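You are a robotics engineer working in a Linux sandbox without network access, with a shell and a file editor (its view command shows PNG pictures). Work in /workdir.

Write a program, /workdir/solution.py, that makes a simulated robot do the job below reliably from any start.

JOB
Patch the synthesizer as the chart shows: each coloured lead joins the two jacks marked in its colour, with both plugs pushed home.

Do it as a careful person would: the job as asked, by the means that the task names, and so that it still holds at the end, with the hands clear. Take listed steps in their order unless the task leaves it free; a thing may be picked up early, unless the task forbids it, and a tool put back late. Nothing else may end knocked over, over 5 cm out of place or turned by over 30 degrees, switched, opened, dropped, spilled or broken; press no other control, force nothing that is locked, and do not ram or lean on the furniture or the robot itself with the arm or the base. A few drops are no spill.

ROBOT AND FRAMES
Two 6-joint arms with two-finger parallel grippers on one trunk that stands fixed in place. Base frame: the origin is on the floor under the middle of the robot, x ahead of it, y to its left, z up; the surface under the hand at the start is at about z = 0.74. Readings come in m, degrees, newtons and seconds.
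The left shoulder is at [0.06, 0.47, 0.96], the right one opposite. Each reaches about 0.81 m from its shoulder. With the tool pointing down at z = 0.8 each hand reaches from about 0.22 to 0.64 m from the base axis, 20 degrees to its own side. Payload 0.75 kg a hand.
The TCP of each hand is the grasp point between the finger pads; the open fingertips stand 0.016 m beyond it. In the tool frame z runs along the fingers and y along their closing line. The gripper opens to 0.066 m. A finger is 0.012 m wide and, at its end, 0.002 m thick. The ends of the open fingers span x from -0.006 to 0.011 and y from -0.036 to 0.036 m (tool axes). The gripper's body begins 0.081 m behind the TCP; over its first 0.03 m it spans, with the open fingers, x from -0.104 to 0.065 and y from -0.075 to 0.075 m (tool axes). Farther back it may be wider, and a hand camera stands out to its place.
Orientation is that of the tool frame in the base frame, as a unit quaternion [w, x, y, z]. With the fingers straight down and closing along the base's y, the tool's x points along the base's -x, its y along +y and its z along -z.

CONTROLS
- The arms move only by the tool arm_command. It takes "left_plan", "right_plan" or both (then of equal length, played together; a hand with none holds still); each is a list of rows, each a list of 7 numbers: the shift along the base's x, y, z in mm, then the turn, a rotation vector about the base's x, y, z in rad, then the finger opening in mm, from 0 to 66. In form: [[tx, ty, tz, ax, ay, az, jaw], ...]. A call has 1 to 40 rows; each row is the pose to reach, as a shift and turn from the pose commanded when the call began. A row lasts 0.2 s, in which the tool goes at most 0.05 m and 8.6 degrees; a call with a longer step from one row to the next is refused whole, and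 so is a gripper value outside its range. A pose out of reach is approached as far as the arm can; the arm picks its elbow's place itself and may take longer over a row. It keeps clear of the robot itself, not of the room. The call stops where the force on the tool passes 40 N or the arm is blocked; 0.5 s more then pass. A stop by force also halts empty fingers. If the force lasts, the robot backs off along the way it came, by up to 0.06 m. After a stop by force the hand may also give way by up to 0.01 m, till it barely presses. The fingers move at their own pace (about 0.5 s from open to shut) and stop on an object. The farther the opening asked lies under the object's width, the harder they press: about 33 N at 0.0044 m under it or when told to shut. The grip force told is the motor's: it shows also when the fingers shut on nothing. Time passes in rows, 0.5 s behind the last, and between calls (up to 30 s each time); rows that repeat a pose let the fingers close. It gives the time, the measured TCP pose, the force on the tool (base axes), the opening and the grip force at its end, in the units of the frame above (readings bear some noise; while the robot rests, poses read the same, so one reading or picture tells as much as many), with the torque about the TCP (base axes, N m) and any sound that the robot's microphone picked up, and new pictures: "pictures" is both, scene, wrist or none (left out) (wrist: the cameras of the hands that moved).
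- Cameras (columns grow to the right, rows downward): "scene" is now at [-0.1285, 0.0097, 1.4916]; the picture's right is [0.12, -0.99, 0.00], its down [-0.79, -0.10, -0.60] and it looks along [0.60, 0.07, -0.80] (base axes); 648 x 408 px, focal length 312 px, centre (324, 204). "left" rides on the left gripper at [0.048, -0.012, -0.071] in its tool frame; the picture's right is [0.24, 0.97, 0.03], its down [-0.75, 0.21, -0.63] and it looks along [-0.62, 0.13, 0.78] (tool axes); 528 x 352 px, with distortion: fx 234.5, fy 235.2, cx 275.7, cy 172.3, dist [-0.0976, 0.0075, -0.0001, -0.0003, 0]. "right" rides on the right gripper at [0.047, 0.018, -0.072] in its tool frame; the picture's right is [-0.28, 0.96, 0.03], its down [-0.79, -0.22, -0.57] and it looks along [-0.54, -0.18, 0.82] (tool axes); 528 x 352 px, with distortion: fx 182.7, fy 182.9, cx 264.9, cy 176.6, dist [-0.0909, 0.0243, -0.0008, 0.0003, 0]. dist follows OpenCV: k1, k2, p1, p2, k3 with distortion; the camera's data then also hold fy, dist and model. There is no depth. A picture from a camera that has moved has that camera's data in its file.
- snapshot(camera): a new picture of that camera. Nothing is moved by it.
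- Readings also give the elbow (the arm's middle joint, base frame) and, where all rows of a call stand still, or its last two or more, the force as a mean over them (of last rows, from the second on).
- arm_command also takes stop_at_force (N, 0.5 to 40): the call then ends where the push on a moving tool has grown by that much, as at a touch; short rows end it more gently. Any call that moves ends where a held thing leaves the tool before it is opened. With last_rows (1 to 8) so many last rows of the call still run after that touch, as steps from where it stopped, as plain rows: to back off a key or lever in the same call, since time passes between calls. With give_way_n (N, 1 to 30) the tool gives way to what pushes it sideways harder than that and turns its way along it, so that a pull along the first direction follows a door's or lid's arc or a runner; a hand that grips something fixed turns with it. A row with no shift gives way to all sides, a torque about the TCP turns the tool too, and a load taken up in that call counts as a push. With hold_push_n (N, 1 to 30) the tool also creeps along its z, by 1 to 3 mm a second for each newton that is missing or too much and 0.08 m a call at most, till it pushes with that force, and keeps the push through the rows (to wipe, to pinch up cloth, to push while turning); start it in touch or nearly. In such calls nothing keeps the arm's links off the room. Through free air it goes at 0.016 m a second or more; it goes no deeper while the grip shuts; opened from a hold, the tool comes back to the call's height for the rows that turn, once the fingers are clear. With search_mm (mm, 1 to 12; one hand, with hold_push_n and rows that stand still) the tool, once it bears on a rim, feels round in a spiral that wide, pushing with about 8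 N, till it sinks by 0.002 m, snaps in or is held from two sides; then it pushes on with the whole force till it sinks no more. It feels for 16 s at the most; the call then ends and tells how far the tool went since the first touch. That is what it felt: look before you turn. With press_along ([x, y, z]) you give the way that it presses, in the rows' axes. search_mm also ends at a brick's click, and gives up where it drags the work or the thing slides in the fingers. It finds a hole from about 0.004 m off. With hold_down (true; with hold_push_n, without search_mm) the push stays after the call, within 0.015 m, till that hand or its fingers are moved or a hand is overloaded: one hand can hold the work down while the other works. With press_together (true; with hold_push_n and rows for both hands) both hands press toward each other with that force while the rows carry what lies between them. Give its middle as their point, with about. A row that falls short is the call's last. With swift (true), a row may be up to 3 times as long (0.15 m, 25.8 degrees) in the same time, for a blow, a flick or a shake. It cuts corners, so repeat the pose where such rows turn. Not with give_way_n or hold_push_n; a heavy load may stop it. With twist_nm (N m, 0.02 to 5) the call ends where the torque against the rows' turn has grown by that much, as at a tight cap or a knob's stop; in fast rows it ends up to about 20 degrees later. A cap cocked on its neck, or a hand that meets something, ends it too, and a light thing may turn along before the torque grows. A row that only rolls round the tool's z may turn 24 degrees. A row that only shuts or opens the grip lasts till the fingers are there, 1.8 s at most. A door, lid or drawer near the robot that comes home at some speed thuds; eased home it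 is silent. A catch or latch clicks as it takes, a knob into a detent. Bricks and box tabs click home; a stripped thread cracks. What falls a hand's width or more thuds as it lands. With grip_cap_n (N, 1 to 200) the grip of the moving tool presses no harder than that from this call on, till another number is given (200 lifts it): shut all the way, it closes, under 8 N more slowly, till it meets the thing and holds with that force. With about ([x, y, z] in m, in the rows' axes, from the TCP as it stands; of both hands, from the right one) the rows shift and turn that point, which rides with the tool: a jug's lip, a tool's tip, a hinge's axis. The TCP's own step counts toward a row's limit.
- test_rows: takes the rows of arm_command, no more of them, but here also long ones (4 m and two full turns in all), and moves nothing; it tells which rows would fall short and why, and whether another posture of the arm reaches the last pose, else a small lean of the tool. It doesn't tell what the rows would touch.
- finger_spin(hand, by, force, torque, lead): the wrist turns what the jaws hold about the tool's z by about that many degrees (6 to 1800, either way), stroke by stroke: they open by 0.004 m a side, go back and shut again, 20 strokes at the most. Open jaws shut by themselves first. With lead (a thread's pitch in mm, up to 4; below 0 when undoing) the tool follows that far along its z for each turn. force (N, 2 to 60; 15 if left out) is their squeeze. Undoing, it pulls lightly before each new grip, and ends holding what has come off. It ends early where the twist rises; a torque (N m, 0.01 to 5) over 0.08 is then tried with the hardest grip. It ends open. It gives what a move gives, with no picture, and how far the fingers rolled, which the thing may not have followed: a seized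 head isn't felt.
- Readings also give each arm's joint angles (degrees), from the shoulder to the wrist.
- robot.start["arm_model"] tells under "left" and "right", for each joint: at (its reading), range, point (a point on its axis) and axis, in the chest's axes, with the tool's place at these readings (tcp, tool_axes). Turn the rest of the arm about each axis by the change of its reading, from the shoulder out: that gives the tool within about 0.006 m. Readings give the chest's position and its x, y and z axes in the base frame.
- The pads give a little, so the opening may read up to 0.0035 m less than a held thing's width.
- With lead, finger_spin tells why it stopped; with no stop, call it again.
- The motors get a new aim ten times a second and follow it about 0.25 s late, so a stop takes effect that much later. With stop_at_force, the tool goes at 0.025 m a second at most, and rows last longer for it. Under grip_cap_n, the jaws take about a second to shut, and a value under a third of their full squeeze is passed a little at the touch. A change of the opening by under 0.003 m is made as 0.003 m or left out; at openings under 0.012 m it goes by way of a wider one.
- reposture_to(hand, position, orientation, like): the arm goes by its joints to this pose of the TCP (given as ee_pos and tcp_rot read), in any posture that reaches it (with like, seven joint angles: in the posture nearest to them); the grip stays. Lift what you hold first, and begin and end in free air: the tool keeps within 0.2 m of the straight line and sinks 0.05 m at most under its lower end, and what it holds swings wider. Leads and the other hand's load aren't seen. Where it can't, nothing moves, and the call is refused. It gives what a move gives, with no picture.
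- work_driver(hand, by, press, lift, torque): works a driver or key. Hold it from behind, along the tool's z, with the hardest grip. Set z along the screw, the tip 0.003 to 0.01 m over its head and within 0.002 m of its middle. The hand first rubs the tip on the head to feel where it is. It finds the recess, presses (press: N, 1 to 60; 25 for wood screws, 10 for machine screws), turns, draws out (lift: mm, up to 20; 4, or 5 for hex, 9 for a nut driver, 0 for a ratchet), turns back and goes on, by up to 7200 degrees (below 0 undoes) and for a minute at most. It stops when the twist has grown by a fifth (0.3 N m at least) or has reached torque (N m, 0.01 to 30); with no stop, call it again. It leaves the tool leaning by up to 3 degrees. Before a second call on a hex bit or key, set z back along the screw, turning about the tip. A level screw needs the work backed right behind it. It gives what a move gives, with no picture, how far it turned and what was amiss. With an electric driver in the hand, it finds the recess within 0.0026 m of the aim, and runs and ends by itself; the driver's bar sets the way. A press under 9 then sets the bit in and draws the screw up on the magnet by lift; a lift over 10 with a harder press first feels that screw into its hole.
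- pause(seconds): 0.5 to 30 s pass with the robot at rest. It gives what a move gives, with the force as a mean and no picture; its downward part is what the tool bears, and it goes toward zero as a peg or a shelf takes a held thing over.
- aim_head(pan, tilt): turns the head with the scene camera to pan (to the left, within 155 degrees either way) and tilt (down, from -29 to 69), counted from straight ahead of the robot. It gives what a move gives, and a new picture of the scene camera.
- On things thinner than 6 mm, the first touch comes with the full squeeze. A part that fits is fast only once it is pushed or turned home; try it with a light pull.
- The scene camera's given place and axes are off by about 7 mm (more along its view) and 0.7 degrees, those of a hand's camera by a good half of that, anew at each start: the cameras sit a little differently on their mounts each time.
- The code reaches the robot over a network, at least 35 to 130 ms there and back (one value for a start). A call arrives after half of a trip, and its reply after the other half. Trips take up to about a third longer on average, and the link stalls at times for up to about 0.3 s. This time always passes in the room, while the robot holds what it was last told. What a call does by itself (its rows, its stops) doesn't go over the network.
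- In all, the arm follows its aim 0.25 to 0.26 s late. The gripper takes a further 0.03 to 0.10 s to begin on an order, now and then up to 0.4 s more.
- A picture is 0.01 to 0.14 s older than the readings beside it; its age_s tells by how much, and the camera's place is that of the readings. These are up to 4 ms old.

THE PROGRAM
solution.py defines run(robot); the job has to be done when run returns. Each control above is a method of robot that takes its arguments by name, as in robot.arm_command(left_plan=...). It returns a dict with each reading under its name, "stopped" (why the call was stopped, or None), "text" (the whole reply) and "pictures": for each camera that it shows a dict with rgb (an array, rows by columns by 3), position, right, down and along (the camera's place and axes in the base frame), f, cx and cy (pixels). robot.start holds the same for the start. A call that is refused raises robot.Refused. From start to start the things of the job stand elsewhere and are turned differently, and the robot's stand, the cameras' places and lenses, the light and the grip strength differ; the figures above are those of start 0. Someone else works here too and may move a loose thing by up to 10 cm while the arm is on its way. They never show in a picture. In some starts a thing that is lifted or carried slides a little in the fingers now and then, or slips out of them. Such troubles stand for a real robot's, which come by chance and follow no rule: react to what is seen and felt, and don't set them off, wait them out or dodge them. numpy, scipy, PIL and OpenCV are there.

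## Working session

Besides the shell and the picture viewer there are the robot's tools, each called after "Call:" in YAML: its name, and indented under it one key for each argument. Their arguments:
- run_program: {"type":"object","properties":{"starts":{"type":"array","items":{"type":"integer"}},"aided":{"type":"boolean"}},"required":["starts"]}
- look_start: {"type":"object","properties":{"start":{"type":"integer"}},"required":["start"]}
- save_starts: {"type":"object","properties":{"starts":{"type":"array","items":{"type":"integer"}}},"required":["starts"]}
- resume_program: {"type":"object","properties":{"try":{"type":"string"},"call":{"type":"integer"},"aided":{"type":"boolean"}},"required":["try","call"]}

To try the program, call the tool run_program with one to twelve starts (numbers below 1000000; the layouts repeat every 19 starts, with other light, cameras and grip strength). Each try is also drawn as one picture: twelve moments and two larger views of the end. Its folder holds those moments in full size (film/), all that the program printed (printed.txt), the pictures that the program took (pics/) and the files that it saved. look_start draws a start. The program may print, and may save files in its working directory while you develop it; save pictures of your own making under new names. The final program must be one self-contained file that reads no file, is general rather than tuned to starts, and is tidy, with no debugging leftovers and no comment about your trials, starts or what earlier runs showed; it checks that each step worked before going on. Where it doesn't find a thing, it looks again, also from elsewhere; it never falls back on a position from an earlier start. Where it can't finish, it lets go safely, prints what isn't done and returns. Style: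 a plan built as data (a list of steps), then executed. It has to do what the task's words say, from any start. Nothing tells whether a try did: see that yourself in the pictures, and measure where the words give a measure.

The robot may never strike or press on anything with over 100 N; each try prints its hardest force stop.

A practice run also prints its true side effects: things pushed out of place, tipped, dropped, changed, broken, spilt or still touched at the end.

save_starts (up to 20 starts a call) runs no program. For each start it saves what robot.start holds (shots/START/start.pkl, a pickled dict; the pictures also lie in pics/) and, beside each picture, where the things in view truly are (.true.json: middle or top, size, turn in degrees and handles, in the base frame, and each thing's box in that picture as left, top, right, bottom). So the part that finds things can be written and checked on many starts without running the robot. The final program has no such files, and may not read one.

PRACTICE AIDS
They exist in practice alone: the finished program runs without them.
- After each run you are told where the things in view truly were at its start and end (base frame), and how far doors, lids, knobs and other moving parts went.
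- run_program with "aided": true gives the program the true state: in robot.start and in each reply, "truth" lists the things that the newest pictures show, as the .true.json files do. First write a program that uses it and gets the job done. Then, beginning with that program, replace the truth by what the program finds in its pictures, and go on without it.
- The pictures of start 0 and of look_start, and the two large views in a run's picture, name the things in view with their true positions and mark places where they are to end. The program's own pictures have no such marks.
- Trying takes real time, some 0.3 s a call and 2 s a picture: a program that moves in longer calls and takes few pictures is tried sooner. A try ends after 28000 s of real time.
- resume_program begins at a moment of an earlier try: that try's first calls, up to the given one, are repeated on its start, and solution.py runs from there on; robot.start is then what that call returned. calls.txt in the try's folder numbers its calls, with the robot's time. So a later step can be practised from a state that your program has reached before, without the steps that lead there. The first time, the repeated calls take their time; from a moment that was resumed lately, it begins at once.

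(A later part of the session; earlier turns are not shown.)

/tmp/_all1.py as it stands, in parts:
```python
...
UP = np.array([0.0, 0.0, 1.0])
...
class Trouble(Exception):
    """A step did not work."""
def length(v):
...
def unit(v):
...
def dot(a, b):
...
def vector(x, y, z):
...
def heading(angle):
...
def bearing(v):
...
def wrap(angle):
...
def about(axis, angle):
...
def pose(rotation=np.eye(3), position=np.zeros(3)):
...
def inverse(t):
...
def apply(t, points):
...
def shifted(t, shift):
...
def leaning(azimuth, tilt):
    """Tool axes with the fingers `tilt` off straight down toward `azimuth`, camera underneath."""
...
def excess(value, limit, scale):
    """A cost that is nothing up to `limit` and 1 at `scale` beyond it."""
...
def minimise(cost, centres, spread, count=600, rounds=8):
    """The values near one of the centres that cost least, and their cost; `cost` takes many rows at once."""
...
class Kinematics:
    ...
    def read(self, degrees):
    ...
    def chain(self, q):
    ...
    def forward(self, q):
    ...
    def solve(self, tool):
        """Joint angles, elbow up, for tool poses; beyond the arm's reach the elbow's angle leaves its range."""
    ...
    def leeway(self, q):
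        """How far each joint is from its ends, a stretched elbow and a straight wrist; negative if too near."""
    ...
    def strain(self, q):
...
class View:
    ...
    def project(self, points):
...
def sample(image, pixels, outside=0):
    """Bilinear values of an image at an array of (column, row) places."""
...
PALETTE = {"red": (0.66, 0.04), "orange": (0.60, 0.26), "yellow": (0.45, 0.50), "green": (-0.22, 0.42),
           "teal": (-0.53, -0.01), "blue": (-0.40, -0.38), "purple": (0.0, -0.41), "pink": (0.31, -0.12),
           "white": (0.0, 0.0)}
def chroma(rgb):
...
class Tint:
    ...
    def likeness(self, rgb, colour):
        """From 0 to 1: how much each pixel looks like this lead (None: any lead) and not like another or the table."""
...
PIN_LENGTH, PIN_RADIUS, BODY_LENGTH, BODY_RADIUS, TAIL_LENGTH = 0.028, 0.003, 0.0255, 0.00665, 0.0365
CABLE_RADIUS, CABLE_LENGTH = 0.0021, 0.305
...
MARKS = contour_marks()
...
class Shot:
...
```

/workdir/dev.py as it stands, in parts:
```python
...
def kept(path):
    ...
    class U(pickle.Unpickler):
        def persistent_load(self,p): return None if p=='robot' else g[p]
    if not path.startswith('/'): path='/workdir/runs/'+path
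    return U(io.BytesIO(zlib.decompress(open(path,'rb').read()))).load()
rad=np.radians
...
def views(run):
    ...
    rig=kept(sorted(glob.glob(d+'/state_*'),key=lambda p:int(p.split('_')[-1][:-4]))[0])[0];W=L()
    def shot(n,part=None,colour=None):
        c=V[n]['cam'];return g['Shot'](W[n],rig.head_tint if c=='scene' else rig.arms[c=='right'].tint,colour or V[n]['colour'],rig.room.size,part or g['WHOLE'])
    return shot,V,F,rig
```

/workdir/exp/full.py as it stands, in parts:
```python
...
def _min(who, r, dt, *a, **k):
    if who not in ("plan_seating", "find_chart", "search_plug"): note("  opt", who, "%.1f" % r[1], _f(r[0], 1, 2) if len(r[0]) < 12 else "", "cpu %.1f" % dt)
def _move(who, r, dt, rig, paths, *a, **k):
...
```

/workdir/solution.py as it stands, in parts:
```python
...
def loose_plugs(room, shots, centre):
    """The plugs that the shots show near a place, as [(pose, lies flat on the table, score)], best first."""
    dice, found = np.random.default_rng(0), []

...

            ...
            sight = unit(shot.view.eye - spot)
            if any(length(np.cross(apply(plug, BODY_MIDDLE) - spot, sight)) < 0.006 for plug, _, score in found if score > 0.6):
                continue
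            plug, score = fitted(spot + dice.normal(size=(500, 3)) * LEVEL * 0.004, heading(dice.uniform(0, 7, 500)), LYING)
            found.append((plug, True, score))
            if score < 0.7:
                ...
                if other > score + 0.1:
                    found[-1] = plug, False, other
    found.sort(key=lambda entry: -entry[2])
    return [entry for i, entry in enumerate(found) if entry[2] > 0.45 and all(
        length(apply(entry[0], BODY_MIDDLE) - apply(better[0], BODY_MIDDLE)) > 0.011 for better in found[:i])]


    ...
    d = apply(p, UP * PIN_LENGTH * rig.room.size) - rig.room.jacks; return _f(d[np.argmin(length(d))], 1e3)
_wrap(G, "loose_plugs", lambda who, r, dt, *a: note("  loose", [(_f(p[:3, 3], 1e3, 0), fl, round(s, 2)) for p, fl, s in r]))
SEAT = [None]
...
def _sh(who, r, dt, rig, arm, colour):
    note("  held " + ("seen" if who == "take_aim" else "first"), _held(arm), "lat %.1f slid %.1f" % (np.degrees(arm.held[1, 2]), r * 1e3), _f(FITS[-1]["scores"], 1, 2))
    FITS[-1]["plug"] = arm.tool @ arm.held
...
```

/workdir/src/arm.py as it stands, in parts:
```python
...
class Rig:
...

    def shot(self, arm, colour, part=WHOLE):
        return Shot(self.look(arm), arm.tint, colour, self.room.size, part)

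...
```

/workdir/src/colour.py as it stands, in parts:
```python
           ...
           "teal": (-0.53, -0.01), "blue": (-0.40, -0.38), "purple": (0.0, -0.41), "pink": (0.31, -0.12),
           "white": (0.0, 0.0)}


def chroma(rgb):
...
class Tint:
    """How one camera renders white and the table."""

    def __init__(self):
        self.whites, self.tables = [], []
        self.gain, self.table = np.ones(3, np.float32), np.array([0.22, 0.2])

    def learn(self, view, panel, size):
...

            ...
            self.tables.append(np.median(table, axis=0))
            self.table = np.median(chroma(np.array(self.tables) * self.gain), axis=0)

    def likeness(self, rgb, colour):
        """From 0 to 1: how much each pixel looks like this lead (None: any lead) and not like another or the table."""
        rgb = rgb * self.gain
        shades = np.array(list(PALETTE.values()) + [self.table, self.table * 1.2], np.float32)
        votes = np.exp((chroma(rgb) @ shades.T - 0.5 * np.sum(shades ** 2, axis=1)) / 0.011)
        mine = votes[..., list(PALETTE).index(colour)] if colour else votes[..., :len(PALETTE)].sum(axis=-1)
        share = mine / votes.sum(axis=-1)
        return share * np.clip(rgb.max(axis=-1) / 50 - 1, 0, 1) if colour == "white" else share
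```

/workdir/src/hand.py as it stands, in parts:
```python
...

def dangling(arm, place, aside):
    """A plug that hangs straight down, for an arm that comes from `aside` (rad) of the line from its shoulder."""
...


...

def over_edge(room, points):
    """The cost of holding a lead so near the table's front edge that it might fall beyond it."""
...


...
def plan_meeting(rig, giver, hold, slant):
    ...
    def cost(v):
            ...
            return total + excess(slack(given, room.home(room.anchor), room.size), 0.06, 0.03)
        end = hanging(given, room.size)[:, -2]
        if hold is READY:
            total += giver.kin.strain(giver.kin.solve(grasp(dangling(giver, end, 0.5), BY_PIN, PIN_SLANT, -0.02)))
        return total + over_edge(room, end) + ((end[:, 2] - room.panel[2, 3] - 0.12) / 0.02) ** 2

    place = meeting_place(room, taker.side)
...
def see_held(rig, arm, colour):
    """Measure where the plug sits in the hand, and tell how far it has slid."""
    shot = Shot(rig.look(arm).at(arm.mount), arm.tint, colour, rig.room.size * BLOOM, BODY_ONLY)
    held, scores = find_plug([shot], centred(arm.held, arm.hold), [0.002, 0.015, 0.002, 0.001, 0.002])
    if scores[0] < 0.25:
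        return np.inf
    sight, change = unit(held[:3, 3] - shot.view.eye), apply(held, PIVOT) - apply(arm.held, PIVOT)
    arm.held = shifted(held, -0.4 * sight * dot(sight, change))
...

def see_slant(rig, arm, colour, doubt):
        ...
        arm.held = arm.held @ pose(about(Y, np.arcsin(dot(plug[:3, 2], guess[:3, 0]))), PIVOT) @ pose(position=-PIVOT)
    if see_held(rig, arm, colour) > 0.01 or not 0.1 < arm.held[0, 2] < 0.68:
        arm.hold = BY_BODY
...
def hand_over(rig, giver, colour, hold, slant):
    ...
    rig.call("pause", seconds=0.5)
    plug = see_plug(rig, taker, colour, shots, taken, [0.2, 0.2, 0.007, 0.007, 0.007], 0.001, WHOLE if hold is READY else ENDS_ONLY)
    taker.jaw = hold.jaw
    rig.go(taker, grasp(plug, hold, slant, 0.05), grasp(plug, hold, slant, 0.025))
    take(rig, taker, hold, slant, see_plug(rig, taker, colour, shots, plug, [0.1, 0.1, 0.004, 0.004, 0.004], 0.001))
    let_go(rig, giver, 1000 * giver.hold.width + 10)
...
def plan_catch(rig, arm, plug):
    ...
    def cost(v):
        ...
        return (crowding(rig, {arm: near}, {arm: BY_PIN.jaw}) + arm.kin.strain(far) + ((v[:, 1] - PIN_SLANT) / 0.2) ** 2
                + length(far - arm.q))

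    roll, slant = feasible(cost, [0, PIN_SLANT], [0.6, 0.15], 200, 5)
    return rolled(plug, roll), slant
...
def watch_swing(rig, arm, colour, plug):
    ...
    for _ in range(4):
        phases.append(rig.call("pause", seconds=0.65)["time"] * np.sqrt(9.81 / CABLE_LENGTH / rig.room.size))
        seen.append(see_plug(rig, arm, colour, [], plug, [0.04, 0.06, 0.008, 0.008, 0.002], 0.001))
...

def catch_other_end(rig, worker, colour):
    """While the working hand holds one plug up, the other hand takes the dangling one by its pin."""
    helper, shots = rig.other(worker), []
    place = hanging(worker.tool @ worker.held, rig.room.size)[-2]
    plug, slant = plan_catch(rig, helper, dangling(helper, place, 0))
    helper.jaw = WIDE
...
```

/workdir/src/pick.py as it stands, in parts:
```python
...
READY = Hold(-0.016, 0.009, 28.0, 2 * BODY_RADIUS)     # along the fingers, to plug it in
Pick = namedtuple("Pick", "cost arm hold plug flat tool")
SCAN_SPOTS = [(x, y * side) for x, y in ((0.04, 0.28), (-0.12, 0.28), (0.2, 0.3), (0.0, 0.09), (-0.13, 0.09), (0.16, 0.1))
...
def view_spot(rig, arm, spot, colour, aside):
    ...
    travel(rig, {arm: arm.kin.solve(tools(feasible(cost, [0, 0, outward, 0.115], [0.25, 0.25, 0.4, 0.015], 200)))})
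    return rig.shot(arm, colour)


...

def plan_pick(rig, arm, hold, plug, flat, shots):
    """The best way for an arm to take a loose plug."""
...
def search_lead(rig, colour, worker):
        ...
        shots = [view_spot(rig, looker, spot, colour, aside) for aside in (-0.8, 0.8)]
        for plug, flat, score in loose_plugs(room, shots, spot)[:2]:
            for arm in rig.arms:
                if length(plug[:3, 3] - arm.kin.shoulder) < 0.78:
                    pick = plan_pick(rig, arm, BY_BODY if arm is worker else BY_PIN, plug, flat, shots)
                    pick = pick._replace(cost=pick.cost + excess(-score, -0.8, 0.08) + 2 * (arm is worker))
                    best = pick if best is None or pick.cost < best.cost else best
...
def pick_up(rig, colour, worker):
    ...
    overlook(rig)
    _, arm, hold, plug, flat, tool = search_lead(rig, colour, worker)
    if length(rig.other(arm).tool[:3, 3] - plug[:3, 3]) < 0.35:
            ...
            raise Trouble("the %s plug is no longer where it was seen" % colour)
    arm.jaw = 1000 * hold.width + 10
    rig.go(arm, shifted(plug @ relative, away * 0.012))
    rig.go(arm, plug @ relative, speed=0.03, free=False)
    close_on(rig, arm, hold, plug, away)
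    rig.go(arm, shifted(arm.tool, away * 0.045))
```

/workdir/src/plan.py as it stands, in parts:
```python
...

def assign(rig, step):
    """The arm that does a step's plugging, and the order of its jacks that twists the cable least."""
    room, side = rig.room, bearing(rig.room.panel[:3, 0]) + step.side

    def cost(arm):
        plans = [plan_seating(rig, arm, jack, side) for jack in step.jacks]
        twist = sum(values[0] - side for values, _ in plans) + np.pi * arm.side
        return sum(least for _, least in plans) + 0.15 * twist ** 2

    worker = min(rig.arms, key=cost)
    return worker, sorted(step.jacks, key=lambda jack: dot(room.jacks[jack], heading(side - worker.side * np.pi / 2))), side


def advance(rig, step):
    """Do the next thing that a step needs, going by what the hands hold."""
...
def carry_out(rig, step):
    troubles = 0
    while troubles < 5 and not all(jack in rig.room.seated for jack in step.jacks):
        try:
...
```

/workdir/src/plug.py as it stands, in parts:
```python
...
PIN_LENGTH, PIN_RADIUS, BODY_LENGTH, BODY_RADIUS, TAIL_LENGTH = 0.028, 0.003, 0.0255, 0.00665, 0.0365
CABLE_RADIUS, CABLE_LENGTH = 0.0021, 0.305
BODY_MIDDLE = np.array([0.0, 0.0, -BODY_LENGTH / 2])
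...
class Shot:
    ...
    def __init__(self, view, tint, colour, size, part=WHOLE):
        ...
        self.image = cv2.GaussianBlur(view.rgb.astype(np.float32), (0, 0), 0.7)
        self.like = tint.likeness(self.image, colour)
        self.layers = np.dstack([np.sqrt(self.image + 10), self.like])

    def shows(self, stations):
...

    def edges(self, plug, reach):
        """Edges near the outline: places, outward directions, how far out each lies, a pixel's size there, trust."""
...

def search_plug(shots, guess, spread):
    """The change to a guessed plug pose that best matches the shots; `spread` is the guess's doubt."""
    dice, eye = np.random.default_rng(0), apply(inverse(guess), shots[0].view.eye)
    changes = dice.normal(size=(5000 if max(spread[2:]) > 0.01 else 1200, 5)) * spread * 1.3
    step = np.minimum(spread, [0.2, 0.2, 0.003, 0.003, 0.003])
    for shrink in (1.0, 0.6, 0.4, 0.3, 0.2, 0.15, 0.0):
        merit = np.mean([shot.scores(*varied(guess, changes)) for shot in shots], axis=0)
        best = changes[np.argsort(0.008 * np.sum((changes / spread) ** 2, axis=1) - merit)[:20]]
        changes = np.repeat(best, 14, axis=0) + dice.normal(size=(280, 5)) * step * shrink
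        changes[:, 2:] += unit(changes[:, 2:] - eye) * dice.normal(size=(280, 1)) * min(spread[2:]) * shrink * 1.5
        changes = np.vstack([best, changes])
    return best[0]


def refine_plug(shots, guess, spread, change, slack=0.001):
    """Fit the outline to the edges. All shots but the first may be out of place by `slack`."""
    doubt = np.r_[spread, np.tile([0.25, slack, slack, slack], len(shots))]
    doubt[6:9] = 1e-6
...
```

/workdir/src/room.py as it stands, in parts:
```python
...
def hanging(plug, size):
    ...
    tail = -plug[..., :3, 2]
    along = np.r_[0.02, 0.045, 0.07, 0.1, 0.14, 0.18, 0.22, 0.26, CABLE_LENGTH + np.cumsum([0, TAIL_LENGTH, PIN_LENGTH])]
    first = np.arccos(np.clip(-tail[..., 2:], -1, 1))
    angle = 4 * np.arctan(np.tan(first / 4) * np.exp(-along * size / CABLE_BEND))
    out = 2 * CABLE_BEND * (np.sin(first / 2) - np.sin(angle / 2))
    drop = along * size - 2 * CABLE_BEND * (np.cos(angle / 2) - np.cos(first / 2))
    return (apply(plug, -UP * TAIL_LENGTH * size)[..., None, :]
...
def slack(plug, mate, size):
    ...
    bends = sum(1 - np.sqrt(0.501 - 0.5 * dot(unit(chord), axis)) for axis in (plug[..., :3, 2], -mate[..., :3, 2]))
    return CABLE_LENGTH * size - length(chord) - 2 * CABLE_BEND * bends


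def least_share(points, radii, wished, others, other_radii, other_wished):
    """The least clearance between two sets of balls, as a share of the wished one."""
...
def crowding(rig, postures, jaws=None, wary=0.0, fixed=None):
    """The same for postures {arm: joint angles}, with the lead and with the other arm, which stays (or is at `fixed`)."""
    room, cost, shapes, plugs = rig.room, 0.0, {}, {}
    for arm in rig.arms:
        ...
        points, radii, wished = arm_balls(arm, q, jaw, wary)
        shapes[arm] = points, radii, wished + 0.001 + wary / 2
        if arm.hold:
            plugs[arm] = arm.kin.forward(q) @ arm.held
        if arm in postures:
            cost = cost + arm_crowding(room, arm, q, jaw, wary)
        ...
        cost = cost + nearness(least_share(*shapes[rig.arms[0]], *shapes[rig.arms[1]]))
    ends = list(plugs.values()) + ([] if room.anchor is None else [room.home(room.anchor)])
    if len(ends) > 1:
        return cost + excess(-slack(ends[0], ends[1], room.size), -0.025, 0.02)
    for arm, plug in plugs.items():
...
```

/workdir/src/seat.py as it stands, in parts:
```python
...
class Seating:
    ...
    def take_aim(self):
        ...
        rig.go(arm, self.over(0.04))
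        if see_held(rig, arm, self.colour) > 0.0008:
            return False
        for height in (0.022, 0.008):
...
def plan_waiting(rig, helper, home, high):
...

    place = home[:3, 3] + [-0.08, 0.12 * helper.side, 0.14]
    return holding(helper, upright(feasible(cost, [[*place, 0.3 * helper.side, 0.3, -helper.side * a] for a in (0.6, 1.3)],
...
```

```bash
cd /workdir && cp -r src src_029 && cat ed.py && python - <<'EOF'
from ed import *
sub('colour','''    """How one camera renders white and the table."""

    def __init__(self):
        self.whites, self.tables = [], []
        self.gain, self.table = np.ones(3, np.float32), np.array([0.22, 0.2])
''','''    """How one camera renders white, the table and the leads."""

    def __init__(self):
        self.whites, self.tables, self.hues = [], [], np.ones(60)
        self.gain, self.table, self.leads = np.ones(3, np.float32), np.array([0.22, 0.2]), np.array(list(PALETTE.values()))
''')
sub('colour','''            self.table = np.median(chroma(np.array(self.tables) * self.gain), axis=0)
''','''            self.table = np.median(chroma(np.array(self.tables) * self.gain), axis=0)
        self.learn_reds(chroma(cv2.blur(view.rgb, (2, 2)) * self.gain))

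    def learn_reds(self, shades):
        """Red and orange lie only 20 degrees of hue apart, so find where this camera shows the two."""
        self.hues += np.histogram(np.degrees(bearing(shades[length(shades) > 0.45])), 60, (-15.5, 44.5))[0]
        counts = cv2.GaussianBlur(self.hues, (0, 0), 2).ravel()
        shift = np.radians(np.argmax(counts[10:31] * counts[30:51] * np.hanning(31)[5:-5]) - 10)
        self.leads[:2] = [PALETTE["red"], PALETTE["orange"]] @ about(Z, -shift)[:2, :2]
''')
sub('colour','def likeness(self, rgb, colour):','def likeness(self, rgb, colour, favour=1):')
sub('colour','shades = np.array(list(PALETTE.values()) + [self.table, self.table * 1.2], np.float32)','shades = np.vstack([self.leads, self.table, self.table * 1.2], dtype=np.float32)')
sub('colour','''        share = mine / votes.sum(axis=-1)
        return share * np.clip(rgb.max(axis=-1) / 50 - 1, 0, 1) if colour == "white" else share''','''        share = favour * mine / (votes.sum(axis=-1) + (favour - 1) * mine)
        return share * np.clip(rgb.max(axis=-1) / (50 if favour == 1 else 40) - 1, 0, 1) if colour == "white" else share''')
sub('plug','''part=WHOLE):
        self.view,''','''part=WHOLE, favour=1):
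        self.view,''')
sub('plug','''        self.like = tint.likeness(self.image, colour)
        self.layers = np.dstack([np.sqrt(self.image + 10), self.like])
''','''        self.like = tint.likeness(self.image, colour, favour)
        self.layers = np.dstack([np.sqrt(self.image + 10), self.like])
        down, right = np.gradient(self.layers[..., :3], axis=(0, 1))
        energy = dot(right, right) + dot(down, down)
        self.grain = (np.dstack([dot(right, right) - dot(down, down), 2 * dot(right, down)])
                      / (0.7 * energy + 0.5 * cv2.GaussianBlur(energy, (0, 0), 1.5) + 0.05)[..., None])
''')
sub('plug','''    def edges(self, plug, reach):''','''    def merits(self, points, axes):
        """The scores, weighted by how exactly edges run along each outline."""
        some = np.nonzero(self.shows(MARKS[:, 0]) & ~(PINCHED & (self.part is BODY_ONLY)))[0]
        places, outward = outline(self.view.eye, points, axes, self.size, MARKS[some])
        pixels = self.view.project(places)
        right, down = np.moveaxis(unit(self.view.project(places + 0.001 * outward) - pixels), -1, 0)
        along = dot(sample(self.grain, pixels), np.stack([right ** 2 - down ** 2, 2 * right * down], -1))
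        sharpness = np.average(along, axis=1, weights=1 + 0.5 * ~COLOURED[some])
        return self.scores(points, axes) * (1 + (sharpness - 0.5) * (1.5 if self.colour == "white" else 0.6))

    def edges(self, plug, reach):''')
func('plug','search_plug','''def search_plug(shots, guess, spread):
    """The change to a guessed plug pose that best matches the shots; `spread` is the guess's doubt."""
    def merit(changes):
        return np.mean([shot.merits(*varied(guess, changes)) for shot in shots], axis=0) - 0.008 * length(changes / spread) ** 2

    dice, eye = np.random.default_rng(0), apply(inverse(guess), shots[0].view.eye)
    changes = dice.normal(size=(6000 if max(spread[2:]) > 0.01 else 1200, 5)) * spread * 1.3
    merits, step = merit(changes), np.minimum(spread, [0.15, 0.15, 0.002, 0.002, 0.002])
    for count, shrink in zip((40, 30, 20, 14, 10, 6, 3, 2), np.geomspace(0.8, 0.15, 8)):
        moves = dice.normal(size=(count, 320 // count, 5)) * step * shrink
        changes = changes[np.argsort(-merits)[:count], None]
        moves[..., 2:] += unit(changes[..., 2:] - eye) * dice.normal(size=moves[..., :1].shape) * min(spread[2:]) * shrink * 1.5
        moves[:, 0] = 0
        merits = merit((changes + moves).reshape(-1, 5)).reshape(count, -1)
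        changes, merits = (changes + moves)[np.arange(count), merits.argmax(axis=1)], merits.max(axis=1)
    return changes[np.argmax(merits)]
''')
sub('arm','''    def shot(self, arm, colour, part=WHOLE):
        return Shot(self.look(arm), arm.tint, colour, self.room.size, part)''','''    def shot(self, arm, colour, part=WHOLE, favour=KNOWN):
        return Shot(self.look(arm), arm.tint, colour, self.room.size, part, favour)''')
sub('colour','''           "white": (0.0, 0.0)}
''','''           "white": (0.0, 0.0)}
KNOWN = 4    # by so much a lead's colour is favoured once it is known which plug is in view
''')
sub('pick','return rig.shot(arm, colour)\n','return rig.shot(arm, colour, favour=1)\n')
sub('hand','BLOOM, BODY_ONLY)','BLOOM, BODY_ONLY, KNOWN)')
EOF
python - <<'EOF'
s=open('/workdir/dev.py').read()
s=s.replace("    return U(io.BytesIO(zlib.decompress(open(path,'rb').read()))).load()","""    o=U(io.BytesIO(zlib.decompress(open(path,'rb').read()))).load()
    if hasattr(o[0],'arms'):
        for t in [a.tint for a in o[0].arms]+[o[0].head_tint]: t.__dict__={**g['Tint']().__dict__,**t.__dict__}
    return o""")
s=s.replace("def shot(n,part=None,colour=None):","def shot(n,part=None,colour=None,favour=4):").replace("part or g['WHOLE'])","part or g['WHOLE'],favour)")
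open('/workdir/dev.py','w').write(s)
EOF
cat > rf.py <<'EOF'
from dev import *; loadall(); import time
# rf.py cols run:n,n : refit the chain of fits ending at view n
ims=[]
for spec in sys.argv[2:]:
    run,ns=spec.split(':');shot,V,F,rig=views(run)
    for n in ns.split(','):
        part=ENDS_ONLY if n[-1]=='e' else WHOLE;n=int(n.strip('e'))
        last=[f for f in F if f['n'][0]==n][-1];chain=[[f for f in F if f['n'][0]==m][-1] for m in last['n'][::-1]];plug=chain[0]['guess'];S=[];t=time.time()
        for f in chain:
            S.insert(0,shot(f['n'][0],part));part=WHOLE;plug,sc=find_plug(S,plug,f['spread'],0.004 if f['spread'][2]>=.008 else 0.001)
        for s,m,c in list(zip(S,last['n'],sc))[::-1]: ims.append(drawplug(s.view,plug,rig.room.size,220,'%s:%d %.2f m%.2f'%(run,m,c,s.merits(plug[None,:3,3],plug[None,:3,2])[0])))
        print(run,n,'pin moved',((apply(plug,UP*.02)-apply(last['plug'],UP*.02))@plug[:3,:3]*1e3).round(1),'%.1fs'%(time.time()-t))
grid(ims,int(sys.argv[1]))
EOF
python rf.py 7 29_8:715e,733e,979,981 29_6:199e 29_2:970,1002e 29_5:909,913,915,927,953
```

```text
def sub(p,a,b):
    p='/workdir/'+(p if '/' in p else 'src/'+p)+'.py';s=open(p).read();assert s.count(a)==1,(p,a,s.count(a));open(p,'w').write(s.replace(a,b))
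def func(p,name,new):
    "replace a top-level def/class or a method by new text"
    import re
    p='/workdir/'+(p if '/' in p else 'src/'+p)+'.py';s=open(p).read()
    m=list(re.finditer(r'^( *)(def|class) '+name+r'\b',s,re.M));assert len(m)==1,(name,len(m));m=m[0]
    e=re.compile(r'\n+(?=\n {0,%d}\S)'%len(m.group(1))).search(s,m.end())
    end=e.start() if e else len(s.rstrip('\n'))
    open(p,'w').write(s[:m.start()]+new.strip('\n')+s[end:] if new else s[:m.start()].rstrip('\n')+s[end:])
29_8 715 pin moved [ 1.1  1.4 -0.4] 0.3s
29_8 733 pin moved [-0.6 -0.3 -0.1] 0.3s
29_8 979 pin moved [-49.2  31.1   0.3] 0.2s
29_8 981 pin moved [-49.9  20.5  -1.6] 0.3s
29_6 199 pin moved [0.1 0.  0. ] 0.3s
29_2 970 pin moved [ 0.1  0.1 -0.1] 0.3s
29_2 1002 pin moved [ 20.1 -10.5   8.8] 0.3s
29_5 909 pin moved [ 0.4 -0.2 -0.2] 0.2s
29_5 913 pin moved [-12.   10.4  11. ] 0.5s
29_5 915 pin moved [2.6 1.2 0.6] 0.1s
29_5 927 pin moved [-15.5   8.7   4.3] 0.2s
29_5 953 pin moved [-34.4 -28.   13.7] 0.2s
```

View /workdir/v/a.png

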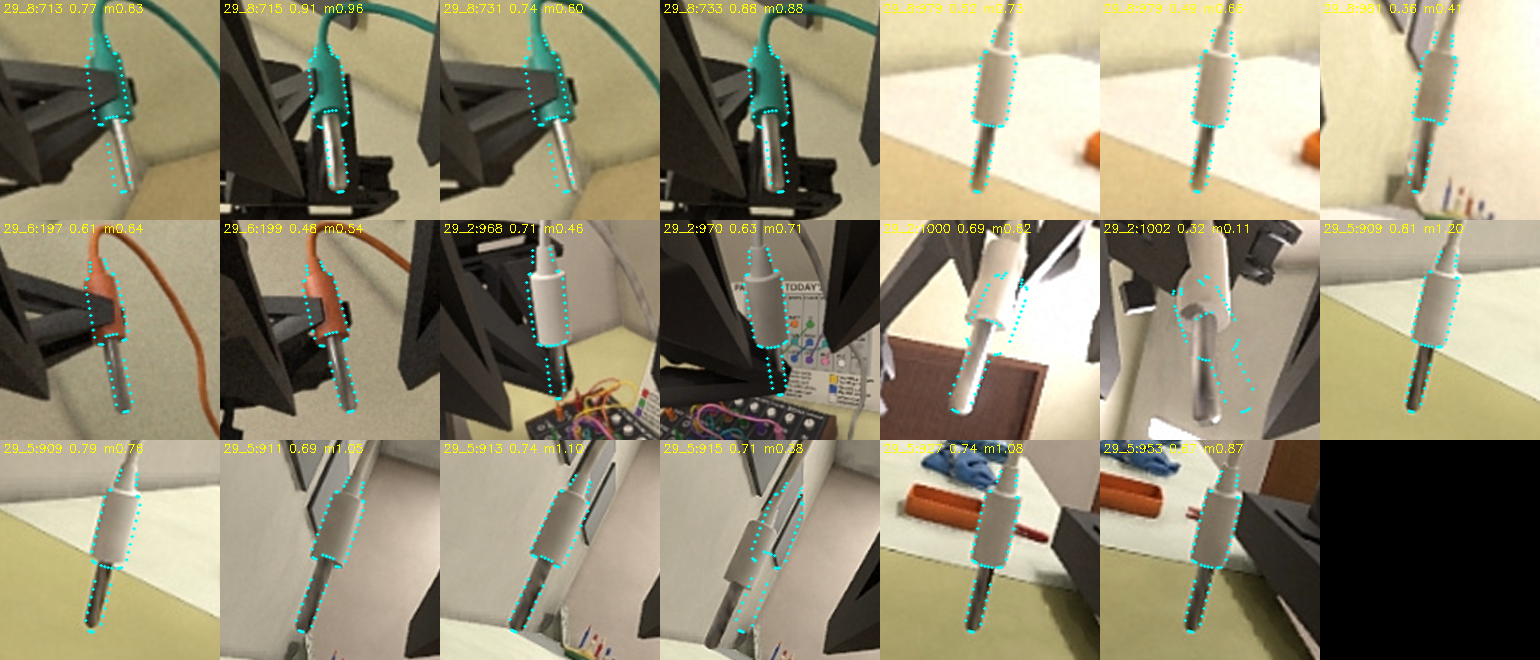

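```bash
cd /workdir && cat > t1.py <<'EOF'
from dev import *; loadall()
shot,V,F,rig=views('29_8');ims=[]
for n in (713,731):
    f=[f for f in F if f['n'][0]==n][-1];G=f['guess'];S=[shot(n+2),shot(n,ENDS_ONLY)]
    def rep(t,p): print(t,(apply(inverse(G),apply(p,BODY_MIDDLE))*1e3).round(1),np.degrees(p[:3,2]@G[:3,:2]).round(1),[round(float(s.merits(p[None,:3,3],p[None,:3,2])[0]),2) for s in S])
    p1=find_plug(S[1:],G,f['spread'])[0];rep('v1',p1);ims.append(drawplug(S[1].view,p1,rig.room.size,260))
    p2=find_plug(S[:1],G,f['spread'])[0];rep('v2',p2);ims.append(drawplug(S[0].view,p2,rig.room.size,260))
    for sp in ([.1,.1,.004,.004,.004],[.2,.2,.007,.007,.007]):
        c=search_plug(S,p1,np.array(sp));rep(' search',varied_pose(p1,c));p=refine_plug(S,p1,np.array(sp),c);rep(' refine',p)
    ims+=[drawplug(s.view,p,rig.room.size,260) for s in S[::-1]]
grid(ims,4)
EOF
python t1.py
```

```text
v1 [ -1.7  -3.4 -12.8] [-13.2  -6.6] [0.51, 0.93]
v2 [ -4.7  -2.5 -14.2] [-11.    1.1] [0.97, 0.46]
 search [ -0.7  -1.8 -11.7] [-4.9  0.7] [0.97, 0.94]
 refine [ -2.9  -2.4 -12.9] [-7.4  0.9] [0.96, 0.63]
 search [ -0.7  -1.8 -11.6] [-4.9  0.7] [0.97, 0.93]
 refine [ -2.7  -2.4 -12.7] [-7.   1.2] [0.97, 0.66]
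v1 [ -1.3   0.3 -14.1] [-13.7 -10.1] [0.45, 0.87]
v2 [ -5.3   0.8 -16.5] [-12.8  -0.3] [0.96, 0.44]
 search [ -0.8   1.4 -13.1] [-4.7 -1.2] [0.97, 0.88]
 refine [ -3.2   0.8 -14.6] [-7.7 -1.9] [0.88, 0.6]
 search [ -0.7   1.3 -13.4] [-2.5 -0.7] [0.92, 0.94]
 refine [ -1.4   1.  -13.3] [-3.9  0.1] [0.98, 0.86]
```

View /workdir/v/a.png

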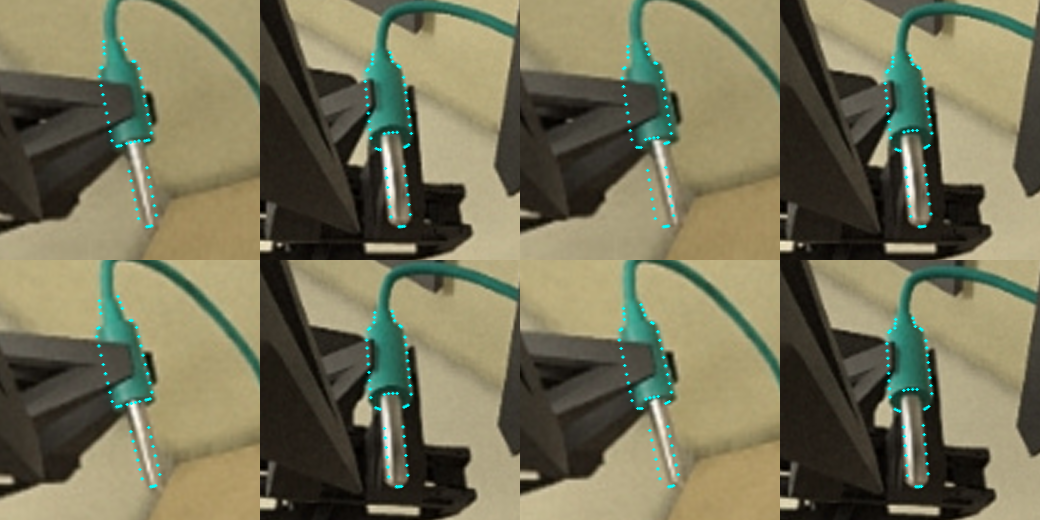

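```bash
cd /workdir && sed -n 1,13p src/panel.py && grep -n "CABLE_LENGTH" src/*.py | cut -c1-60 && python - <<'EOF'
from ed import *
sub('plug','CABLE_RADIUS, CABLE_LENGTH = 0.0021, 0.305','CABLE_RADIUS, CABLE_LENGTH = 0.0021, 0.308')
sub('room','''CABLE_LENGTH + np.cumsum([0, TAIL_LENGTH, PIN_LENGTH])]''','''CABLE_LENGTH + np.cumsum([0, TAIL_LENGTH, PIN_LENGTH]) * size]''')
sub('room','np.exp(-along * size / CABLE_BEND)','np.exp(-along / CABLE_BEND)')
sub('room','drop = along * size - 2','drop = along - 2')
sub('room','return CABLE_LENGTH * size - length(chord)','return CABLE_LENGTH - length(chord)')
sub('hand',' / CABLE_LENGTH / rig.room.size)',' / CABLE_LENGTH)')
sub('room','''def least_share(''','''def spanning(plug, mate, size):
    """Points between which the cable runs from one held plug to the other: taut, and sagging."""
    share = np.linspace(0.1, 0.9, 7)[:, None]
    first, last = (apply(end, -UP * (TAIL_LENGTH * size + CABLE_BEND))[..., None, :] for end in (plug, mate))
    taut = first + share * (last - first)
    return np.hstack([taut, taut - UP * share * (1 - share) * np.sqrt(np.maximum(slack(plug, mate, size), 0))[:, None, None]])


def least_share(''')
sub('room','''    room, cost, shapes, plugs = rig.room, 0.0, {}, {}''','''    room, cost, shapes, tools = rig.room, 0.0, {}, {}''')
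sub('room','''        shapes[arm] = points, radii, wished + 0.001 + wary / 2
        if arm.hold:
            plugs[arm] = arm.kin.forward(q) @ arm.held
''','''        shapes[arm], tools[arm] = (points, radii, wished + 0.001 + wary / 2), arm.kin.forward(q)
''')
sub('room','''    ends = list(plugs.values())''','''    plugs = {arm: tools[arm] @ arm.held for arm in rig.arms if arm.hold}
    ends = list(plugs.values())''')
sub('room','''        return cost + excess(-slack(ends[0], ends[1], room.size), -0.025, 0.02)''','''        cable = spanning(*ends[:2], room.size)
        snag = sum(excess(-length(cable - apply(tools[arm], arm.mount[:3, 3])[:, None]).min(axis=1), -0.075, 0.015) for arm in rig.arms)
        return cost + snag + excess(-slack(*ends[:2], room.size), -0.025, 0.02)''')
# hand
sub('hand','''        end = hanging(given, room.size)[:, -2]
        if hold is READY:
            total += giver.kin.strain(giver.kin.solve(grasp(dangling(giver, end, 0.5), BY_PIN, PIN_SLANT, -0.02)))
        return total + over_edge(room, end) + ((end[:, 2] - room.panel[2, 3] - 0.12) / 0.02) ** 2
''','''        return total + ill_hung(room, hanging(given, room.size)[:, -2])
''')
func('hand','over_edge','''def ill_hung(room, ends):
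    """The cost of a lead's end hanging other than just clear of the panel, or where it might fall off the table."""
    local = apply(inverse(room.panel), ends)
    return excess(-local[:, 0], 0.04, 0.04) + excess(-ends[:, 0], -0.38, 0.04) + ((local[:, 2] - 0.12) / 0.02) ** 2
''')
func('hand','dangling','''def dangling(arm, place):
    """A plug that hangs straight down, for an arm that comes to it from its shoulder."""
    return pose(leaning(bearing(place - arm.kin.shoulder), 0), place)
''')
sub('hand','0.007, 0.007], 0.001, WHOLE','0.007, 0.007], 0.0005, WHOLE')
sub('hand','0.004, 0.004], 0.001))','0.004, 0.004], 0.0005))')
sub('hand','''        return np.inf
    sight''','''        return None
    sight''')
sub('hand','"""Measure where the plug sits in the hand, and tell how far it has slid."""','"""Measure where the plug sits in the hand, and tell how far it has slid (None if it is not seen)."""')
sub('hand','''    if see_held(rig, arm, colour) > 0.01 or not 0.1 < arm.held[0, 2] < 0.68:''','''    if (see_held(rig, arm, colour) is None and scores[0] <= 0.45) or not 0.1 < arm.held[0, 2] < 0.68:''')
sub('seat','''        if see_held(rig, arm, self.colour) > 0.0008:
''','''        slid = see_held(rig, arm, self.colour)
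        if slid is None or slid > 0.0008:
''')
sub('hand','''                + length(far - arm.q))''','''                + 0.3 * length(far - arm.q) + (wrap(v[:, 0] + aside) / 0.4) ** 2)''')
sub('hand','''    roll, slant = feasible(cost, [0, PIN_SLANT], [0.6, 0.15], 200, 5)''','''    aside = bearing(-plug[:3, 0]) - bearing(plug[:3, 3] - arm.kin.shoulder)
    roll, slant = feasible(cost, [0, PIN_SLANT], [0.6, 0.15], 200, 5)''')
sub('hand','''def catch_other_end(''','''def wind_lead(rig, arm):
    """Lead the hanging cable half way round its plug. That undoes the turn of twist that patching gives it."""
    room, helper, path = rig.room, rig.other(arm), []
    plug = arm.tool @ arm.held

    def cost(v):
        end = hanging(upright(v), room.size)[:, -2]
        catch = helper.kin.solve(grasp(rolled(dangling(helper, end), 0.4 * helper.side), BY_PIN, PIN_SLANT, -0.02))
        return (crowding(rig, {arm: holding(arm, upright(v))}) + (length(v[:, 3:5] - lean) / 0.07) ** 2 + ill_hung(room, end)
                + excess(-droop(room, upright(v)), -0.2, 0.05) + helper.kin.strain(catch) + (length(v[:, :3] - plug[:3, 3]) / 0.08) ** 2)

    travel(rig, {helper: parked(helper)})
    for fall in (-1.4 * arm.side, -2.9 * arm.side):
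        lean = 0.3 * heading(fall + np.pi / 2)[:2]
        path.append(holding(arm, upright(feasible(cost, [*plug[:3, 3], *lean, 0.7 * fall], [0.03, 0.03, 0.02, 0.1, 0.1, 0.3], 300))))
    rig.move({arm: path}, 0.05)


def catch_other_end(''')
sub('hand','''    place = hanging(worker.tool @ worker.held, rig.room.size)[-2]
    plug, slant = plan_catch(rig, helper, dangling(helper, place, 0))''','''    if (worker.tool @ worker.held)[0, 2] < 0.12:
        wind_lead(rig, worker)
    plug, slant = plan_catch(rig, helper, dangling(helper, hanging(worker.tool @ worker.held, rig.room.size)[-2]))''')
sub('seat','''    place = home[:3, 3] + [-0.08, 0.12 * helper.side, 0.14]''','''    place = home[:3, 3] + [-0.04, 0.14 * helper.side, 0.13]''')
# plan
func('plan','assign','''def assign(rig, step):
    """The arm that does a step's plugging, and its jacks in their order, each with the side that the cable is to fall to."""
    room, side = rig.room, bearing(rig.room.panel[:3, 0]) + step.side

    def tasks(arm):
        jacks = sorted(step.jacks, key=lambda jack: dot(room.jacks[jack], heading(side - arm.side * np.pi / 2)))
        return list(zip(jacks, (0.5 * side - 0.87 * arm.side, side)))

    worker = min(rig.arms, key=lambda arm: sum(plan_seating(rig, arm, *task)[1] for task in tasks(arm)))
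    return worker, tasks(worker)
''')
func('plan','advance','''def advance(rig, step, worker, tasks):
    """Do the next thing that a step needs, going by what the hands hold."""
    helper, tasks = rig.other(worker), [(jack, side) for jack, side in tasks if jack not in rig.room.seated]
    if worker.hold is READY and len(tasks) == 2 and not helper.hold:
        catch_other_end(rig, worker, step.colour)
    elif worker.hold is READY:
        plug_in(rig, worker, step.colour, *tasks[0])
    elif worker.hold and helper.hold:
        let_go(rig, worker, WIDE)
    elif helper.hold:
        hand_over(rig, helper, step.colour, READY, plan_seating(rig, worker, *tasks[0])[0][1])
    elif worker.hold:
        hand_over(rig, worker, step.colour, BY_PIN, PIN_SLANT)
    else:
        pick_up(rig, step.colour, worker)
''')
sub('plan','''    troubles = 0
''','''    troubles, (worker, tasks) = 0, assign(rig, step)
''')
sub('plan','            advance(rig, step)','            advance(rig, step, worker, tasks)')
# pick
sub('pick','"cost arm hold plug flat tool")','"cost arm hold plug tool entry jaw")')
func('pick','plan_pick','''def plan_picks(rig, arm, hold, plug, shots):
    """Ways for an arm to take a loose plug: straight down, or down where it is thin and then along it, parting its neighbours."""
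    usual, thin = [1.4, 0, 0, 0, 0.0015], [(station - hold.station, 12.5) for station in (0.018, -0.042)]
    clutter = [(shot.view, shot.tint.likeness(shot.image, None)) for shot in shots]

    def tools(v):
        slant, roll, twist, along, short = v.T
        pivot = UP * hold.station
        return grasp(plug @ pose(about(Z, roll) @ about(X, twist), pivot + vector(0, 0, along)) @ pose(position=-pivot), hold, slant, short)

    def cost(v):
        def crowded(along, short, opening):
            return crowding(rig, {arm: arm.kin.solve(tools(v + [0, 0, 0, along, short]))}, {arm: opening})

        landing = apply(tools(v + [0, 0, 0, entry, 0]), tread)
        litter = np.min([sample(image, view.project(landing), 1) for view, image in clutter], axis=0)
        return (np.maximum(crowded(0, 0, max(jaw, 1000 * hold.width + 6)), crowded(entry, 0, jaw) + 1.5 if entry else 0)
                + 0.5 * crowded(entry, 0.045, hold.jaw) + 15 * litter.mean(axis=1) + 1.5 * (jaw < 13)
                + np.sum(((v - usual) / [0.45, 0.15, 0.03 if entry else 0.3, 0.003, 0.0015]) ** 2, axis=1))

    for entry, jaw in [(0, 1000 * hold.width + 10)] + [way for way in thin if abs(way[0]) < 0.04]:
        tread = sheet(np.linspace(-0.004, 0.01, 5), np.outer([-1, 1], jaw / 2000 + np.array([-0.001, 0.001, 0.003])).ravel(),
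                      hold.depth + 0.002).reshape(-1, 3)
        values, least = minimise(cost, usual, [0.4, 0.15, 0.03 if entry else 0.3, 0.002, 0.001], 300)
        yield Pick(least, arm, hold, plug, tools(values), entry, jaw)
        if least < 3:
            return
''')
sub('pick','''        for plug, flat, score in loose_plugs(room, shots, spot)[:2]:
            for arm in rig.arms:
                if length(plug[:3, 3] - arm.kin.shoulder) < 0.78:
                    pick = plan_pick(rig, arm, BY_BODY if arm is worker else BY_PIN, plug, flat, shots)
''','''        for plug, _, score in loose_plugs(room, shots, spot)[:2]:
            for arm in [arm for arm in rig.arms if length(plug[:3, 3] - arm.kin.shoulder) < 0.78]:
                for pick in plan_picks(rig, arm, BY_BODY if arm is worker else BY_PIN, plug, shots):
''')
sub('pick','_, arm, hold, plug, flat, tool = search_lead','_, arm, hold, plug, tool, entry, jaw = search_lead')
sub('pick','''    arm.jaw = 1000 * hold.width + 10
    rig.go(arm, shifted(plug @ relative, away * 0.012))
    rig.go(arm, plug @ relative, speed=0.03, free=False)
''','''    arm.jaw, landing = jaw, shifted(plug @ relative, plug[:3, 2] * entry)
    rig.go(arm, shifted(landing, away * 0.014))
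    rig.go(arm, landing, speed=0.03, free=False)
    if abs(entry) > 0.005:
        rig.grip(arm, 1000 * hold.width + 7)
        rig.go(arm, plug @ relative, speed=0.03, free=False)
    if dot((arm.tool - plug @ relative)[:3, 3], away) > 0.006:
        rig.grip(arm, arm.jaw + 14)
        rig.go(arm, shifted(arm.tool, away * 0.045))
        raise Trouble("something lies in the way of the %s plug" % colour)
''')
EOF
cat >> exp/full.py <<'EOF'
_wrap(G, "search_lead", lambda who, r, dt, *a: note("  chosen %.1f" % r.cost, r.arm.hand, _f(r.plug[:3, 3], 1e3, 0), "entry", _f(r.entry, 1e3, 0), r.jaw))
_wrap(G, "wind_lead", _laid)
EOF
cat > t1.py <<'EOF'
from dev import *; loadall()
for s,n in ((0,101),(0,902),(2,101),(5,406),(5,101),(8,877),(3,101)):
    rig,plan=kept(f'029_start{s}/state_{n}.bin');w=[a for a in rig.arms if a.hold][0];h=rig.other(w)
    def mv(paths,*a):
        for arm,p in paths.items():
            if arm is w:
                Q=np.vstack([np.linspace(a,b,4)[:-1] for a,b in zip([w.q]+p,p)]+[p[-1]]);P=w.kin.forward(Q)@w.held
                print(s,n,w.hand,'fall',np.degrees(bearing(-P[:,:3,2])).round(),length(P[:,:2,2]).round(2),'hd',np.degrees(bearing(-P[::3,:3,0])).round(),'end',(hanging(P[::3],1)[:,-2]*1e3).round().tolist(),'lee %.2f'%w.kin.leeway(Q).min(),rig.room.panel[:3,3].round(2))
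            arm.reading=p[-1]-arm.offset
    rig.move=mv;wind_lead(rig,w);pl,sl=plan_catch(rig,h,dangling(h,hanging(w.tool@w.held,1)[-2]));print('    b0',np.degrees(bearing(-pl[:3,0])).round(),sl.round(2),[assign(rig,st)[0].hand[0] for st in plan])
EOF
python t1.py
```

```text
# The synthesizer's own frame: origin amid the jacks on the panel's face, x toward the knobs, y to the left.
# Its measures are nominal; the size factor of this one is found with its place.
COLUMNS, ROWS = 8, 3
JACKS = np.array([[(1 - row) * 0.044, (3.5 - column) * 0.040, 0.0]
                  for row in range(ROWS) for column in range(COLUMNS)])
KNOBS = JACKS[:COLUMNS] + [0.042, 0.0, 0.0]
RING_INNER, RING_OUTER = 0.0036, 0.0082
CASE_FRONT, CASE_BACK, CASE_SIDE, CASE_HEIGHT = -0.070, 0.123, 0.178, 0.058
ROUGH_TABLE = 0.745


src/hand.py:168:        phases.append(rig.call("pause", seco
src/plug.py:5:CABLE_RADIUS, CABLE_LENGTH = 0.0021, 0.305
src/room.py:40:    along = np.r_[0.02, 0.045, 0.07, 0.1, 0.1
src/room.py:53:    return CABLE_LENGTH * size - length(chord
0 101 left fall [  -1.  -59.  -77.  -83. -105. -133. -162.] [0.07 0.1  0.18 0.26 0.26 0.28 0.34] hd [ -35.  -38. -100.] end [[432.0, 140.0, 917.0], [413.0, 152.0, 904.0], [392.0, 159.0, 903.0]] lee 0.08 [0.51 0.09 0.8 ]
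    b0 76.0 1.29 ['l', 'l', 'l', 'l', 'l', 'l', 'l', 'r', 'r']
0 902 right fall [  2.  34.  65.  82. 100. 127. 159.] [0.19 0.16 0.2  0.27 0.29 0.29 0.33] hd [42. 36. 99.] end [[428.0, -126.0, 918.0], [413.0, -134.0, 909.0], [382.0, -149.0, 906.0]] lee 0.10 [0.51 0.09 0.8 ]
    b0 -76.0 1.28 ['l', 'l', 'l', 'l', 'l', 'l', 'l', 'r', 'r']
2 101 left fall [  20.  -29.  -70.  -84. -104. -131. -162.] [0.15 0.11 0.17 0.27 0.27 0.28 0.33] hd [ -36.  -38. -102.] end [[368.0, 170.0, 954.0], [371.0, 161.0, 925.0], [356.0, 169.0, 924.0]] lee 0.08 [0.44 0.14 0.81]
    b0 79.0 1.3 ['l', 'l', 'l', 'l', 'l', 'l', 'l', 'r', 'r']
5 406 right fall [-48. -33.  24.  82. 106. 135. 163.] [0.46 0.27 0.14 0.25 0.25 0.27 0.33] hd [ 21.  47. 102.] end [[378.0, -108.0, 908.0], [365.0, -94.0, 896.0], [355.0, -121.0, 900.0]] lee 0.09 [0.39 0.02 0.79]
    b0 -78.0 1.24 ['l', 'l', 'l', 'r', 'r', 'r', 'r', 'r', 'r']
5 101 left fall [  18.  -16.  -59.  -82. -104. -132. -164.] [0.22 0.16 0.18 0.26 0.27 0.28 0.33] hd [ -27.  -41. -107.] end [[372.0, 122.0, 901.0], [357.0, 120.0, 904.0], [342.0, 135.0, 905.0]] lee 0.09 [0.39 0.02 0.79]
    b0 80.0 1.25 ['l', 'l', 'l', 'r', 'r', 'r', 'r', 'r', 'r']
8 877 right fall [-24.   7.  54.  83. 103. 131. 163.] [0.26 0.17 0.18 0.26 0.27 0.27 0.32] hd [ 22.  43. 108.] end [[372.0, -120.0, 896.0], [363.0, -102.0, 898.0], [346.0, -132.0, 901.0]] lee 0.13 [0.42 0.1  0.79]
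    b0 -79.0 1.25 ['l', 'l', 'l', 'l', 'l', 'r', 'l', 'r', 'r']
3 101 left fall [  23.  -71.  -79.  -81. -104. -132. -158.] [0.03 0.08 0.16 0.25 0.26 0.28 0.34] hd [-39. -38. -94.] end [[430.0, 160.0, 938.0], [417.0, 146.0, 911.0], [393.0, 150.0, 911.0]] lee 0.08 [0.49 0.02 0.81]
    b0 75.0 1.29 ['l', 'l', 'l', 'l', 'r', 'r', 'l', 'r', 'r']
```

```bash
cd /workdir && python - <<'EOF'
from ed import *
sub('exp/full','r * 1e3), _f(FITS[-1]','(r or -.001) * 1e3), _f(FITS[-1]')
sub('exp/full','(_f(p[:3, 3], 1e3, 0), fl, round(s, 2)) for p, fl, s in r','(_f(p[:3, 3], 1e3, 0), round(s, 2)) for p, s in r')
sub('pick','as [(pose, lies flat on the table, score)]','as [(pose, score)]')
sub('pick','for plug, _, score in found','for plug, score in found')
sub('pick','found.append((plug, True, score))','found.append((plug, score))')
sub('pick','found[-1] = plug, False, other','found[-1] = plug, other')
sub('pick','-entry[2])','-entry[1])')
sub('pick','if entry[2] > 0.45','if entry[1] > 0.45')
sub('pick','for plug, _, score in loose','for plug, score in loose')
EOF
python build.py full && echo ok && python -m pyflakes solution.py 2>/dev/null | head; cat > t1.py <<'EOF'
from dev import *; loadall()
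shot,V,F,rig=views('29_0');rig=kept('029_start0/state_395.bin')[0]
for a in rig.arms:a.reading=parked(a)
ns=[n for n in V if 395<n<403 and V[n]['who']=='view_spot'];S=[shot(n,favour=1) for n in ns]
for p,s in loose_plugs(rig.room,S,np.array([.58,.35,.75])):
    print(s,[(round(k.cost,1),k.entry,k.jaw) for k in plan_picks(rig,rig.arms[0],BY_BODY,p,S)])
rig,plan=kept('029_start3/state_117.bin');w,t=assign(rig,plan[0]);s=Seating(rig,w,'red',*t[0]);q=plan_waiting(rig,rig.other(w),s.home,w.kin.solve(s.over(.09)));print(s.forward,s.home[:3,3],rig.other(w).kin.forward(q)[:3,3])
EOF
python t1.py
```

```text
ok
0.8635884780967293 [(6.2, 0, 23.299999999999997), (4.2, 0.031, 12.5), (3.4, -0.029000000000000005, 12.5)]
0.8590687707873771 [(6.8, 0, 23.299999999999997), (5.5, 0.031, 12.5), (3.8, -0.029000000000000005, 12.5)]
-0.9955579443541982 [0.5725 0.1562 0.8092] [0.5228 0.0085 0.9309]
```

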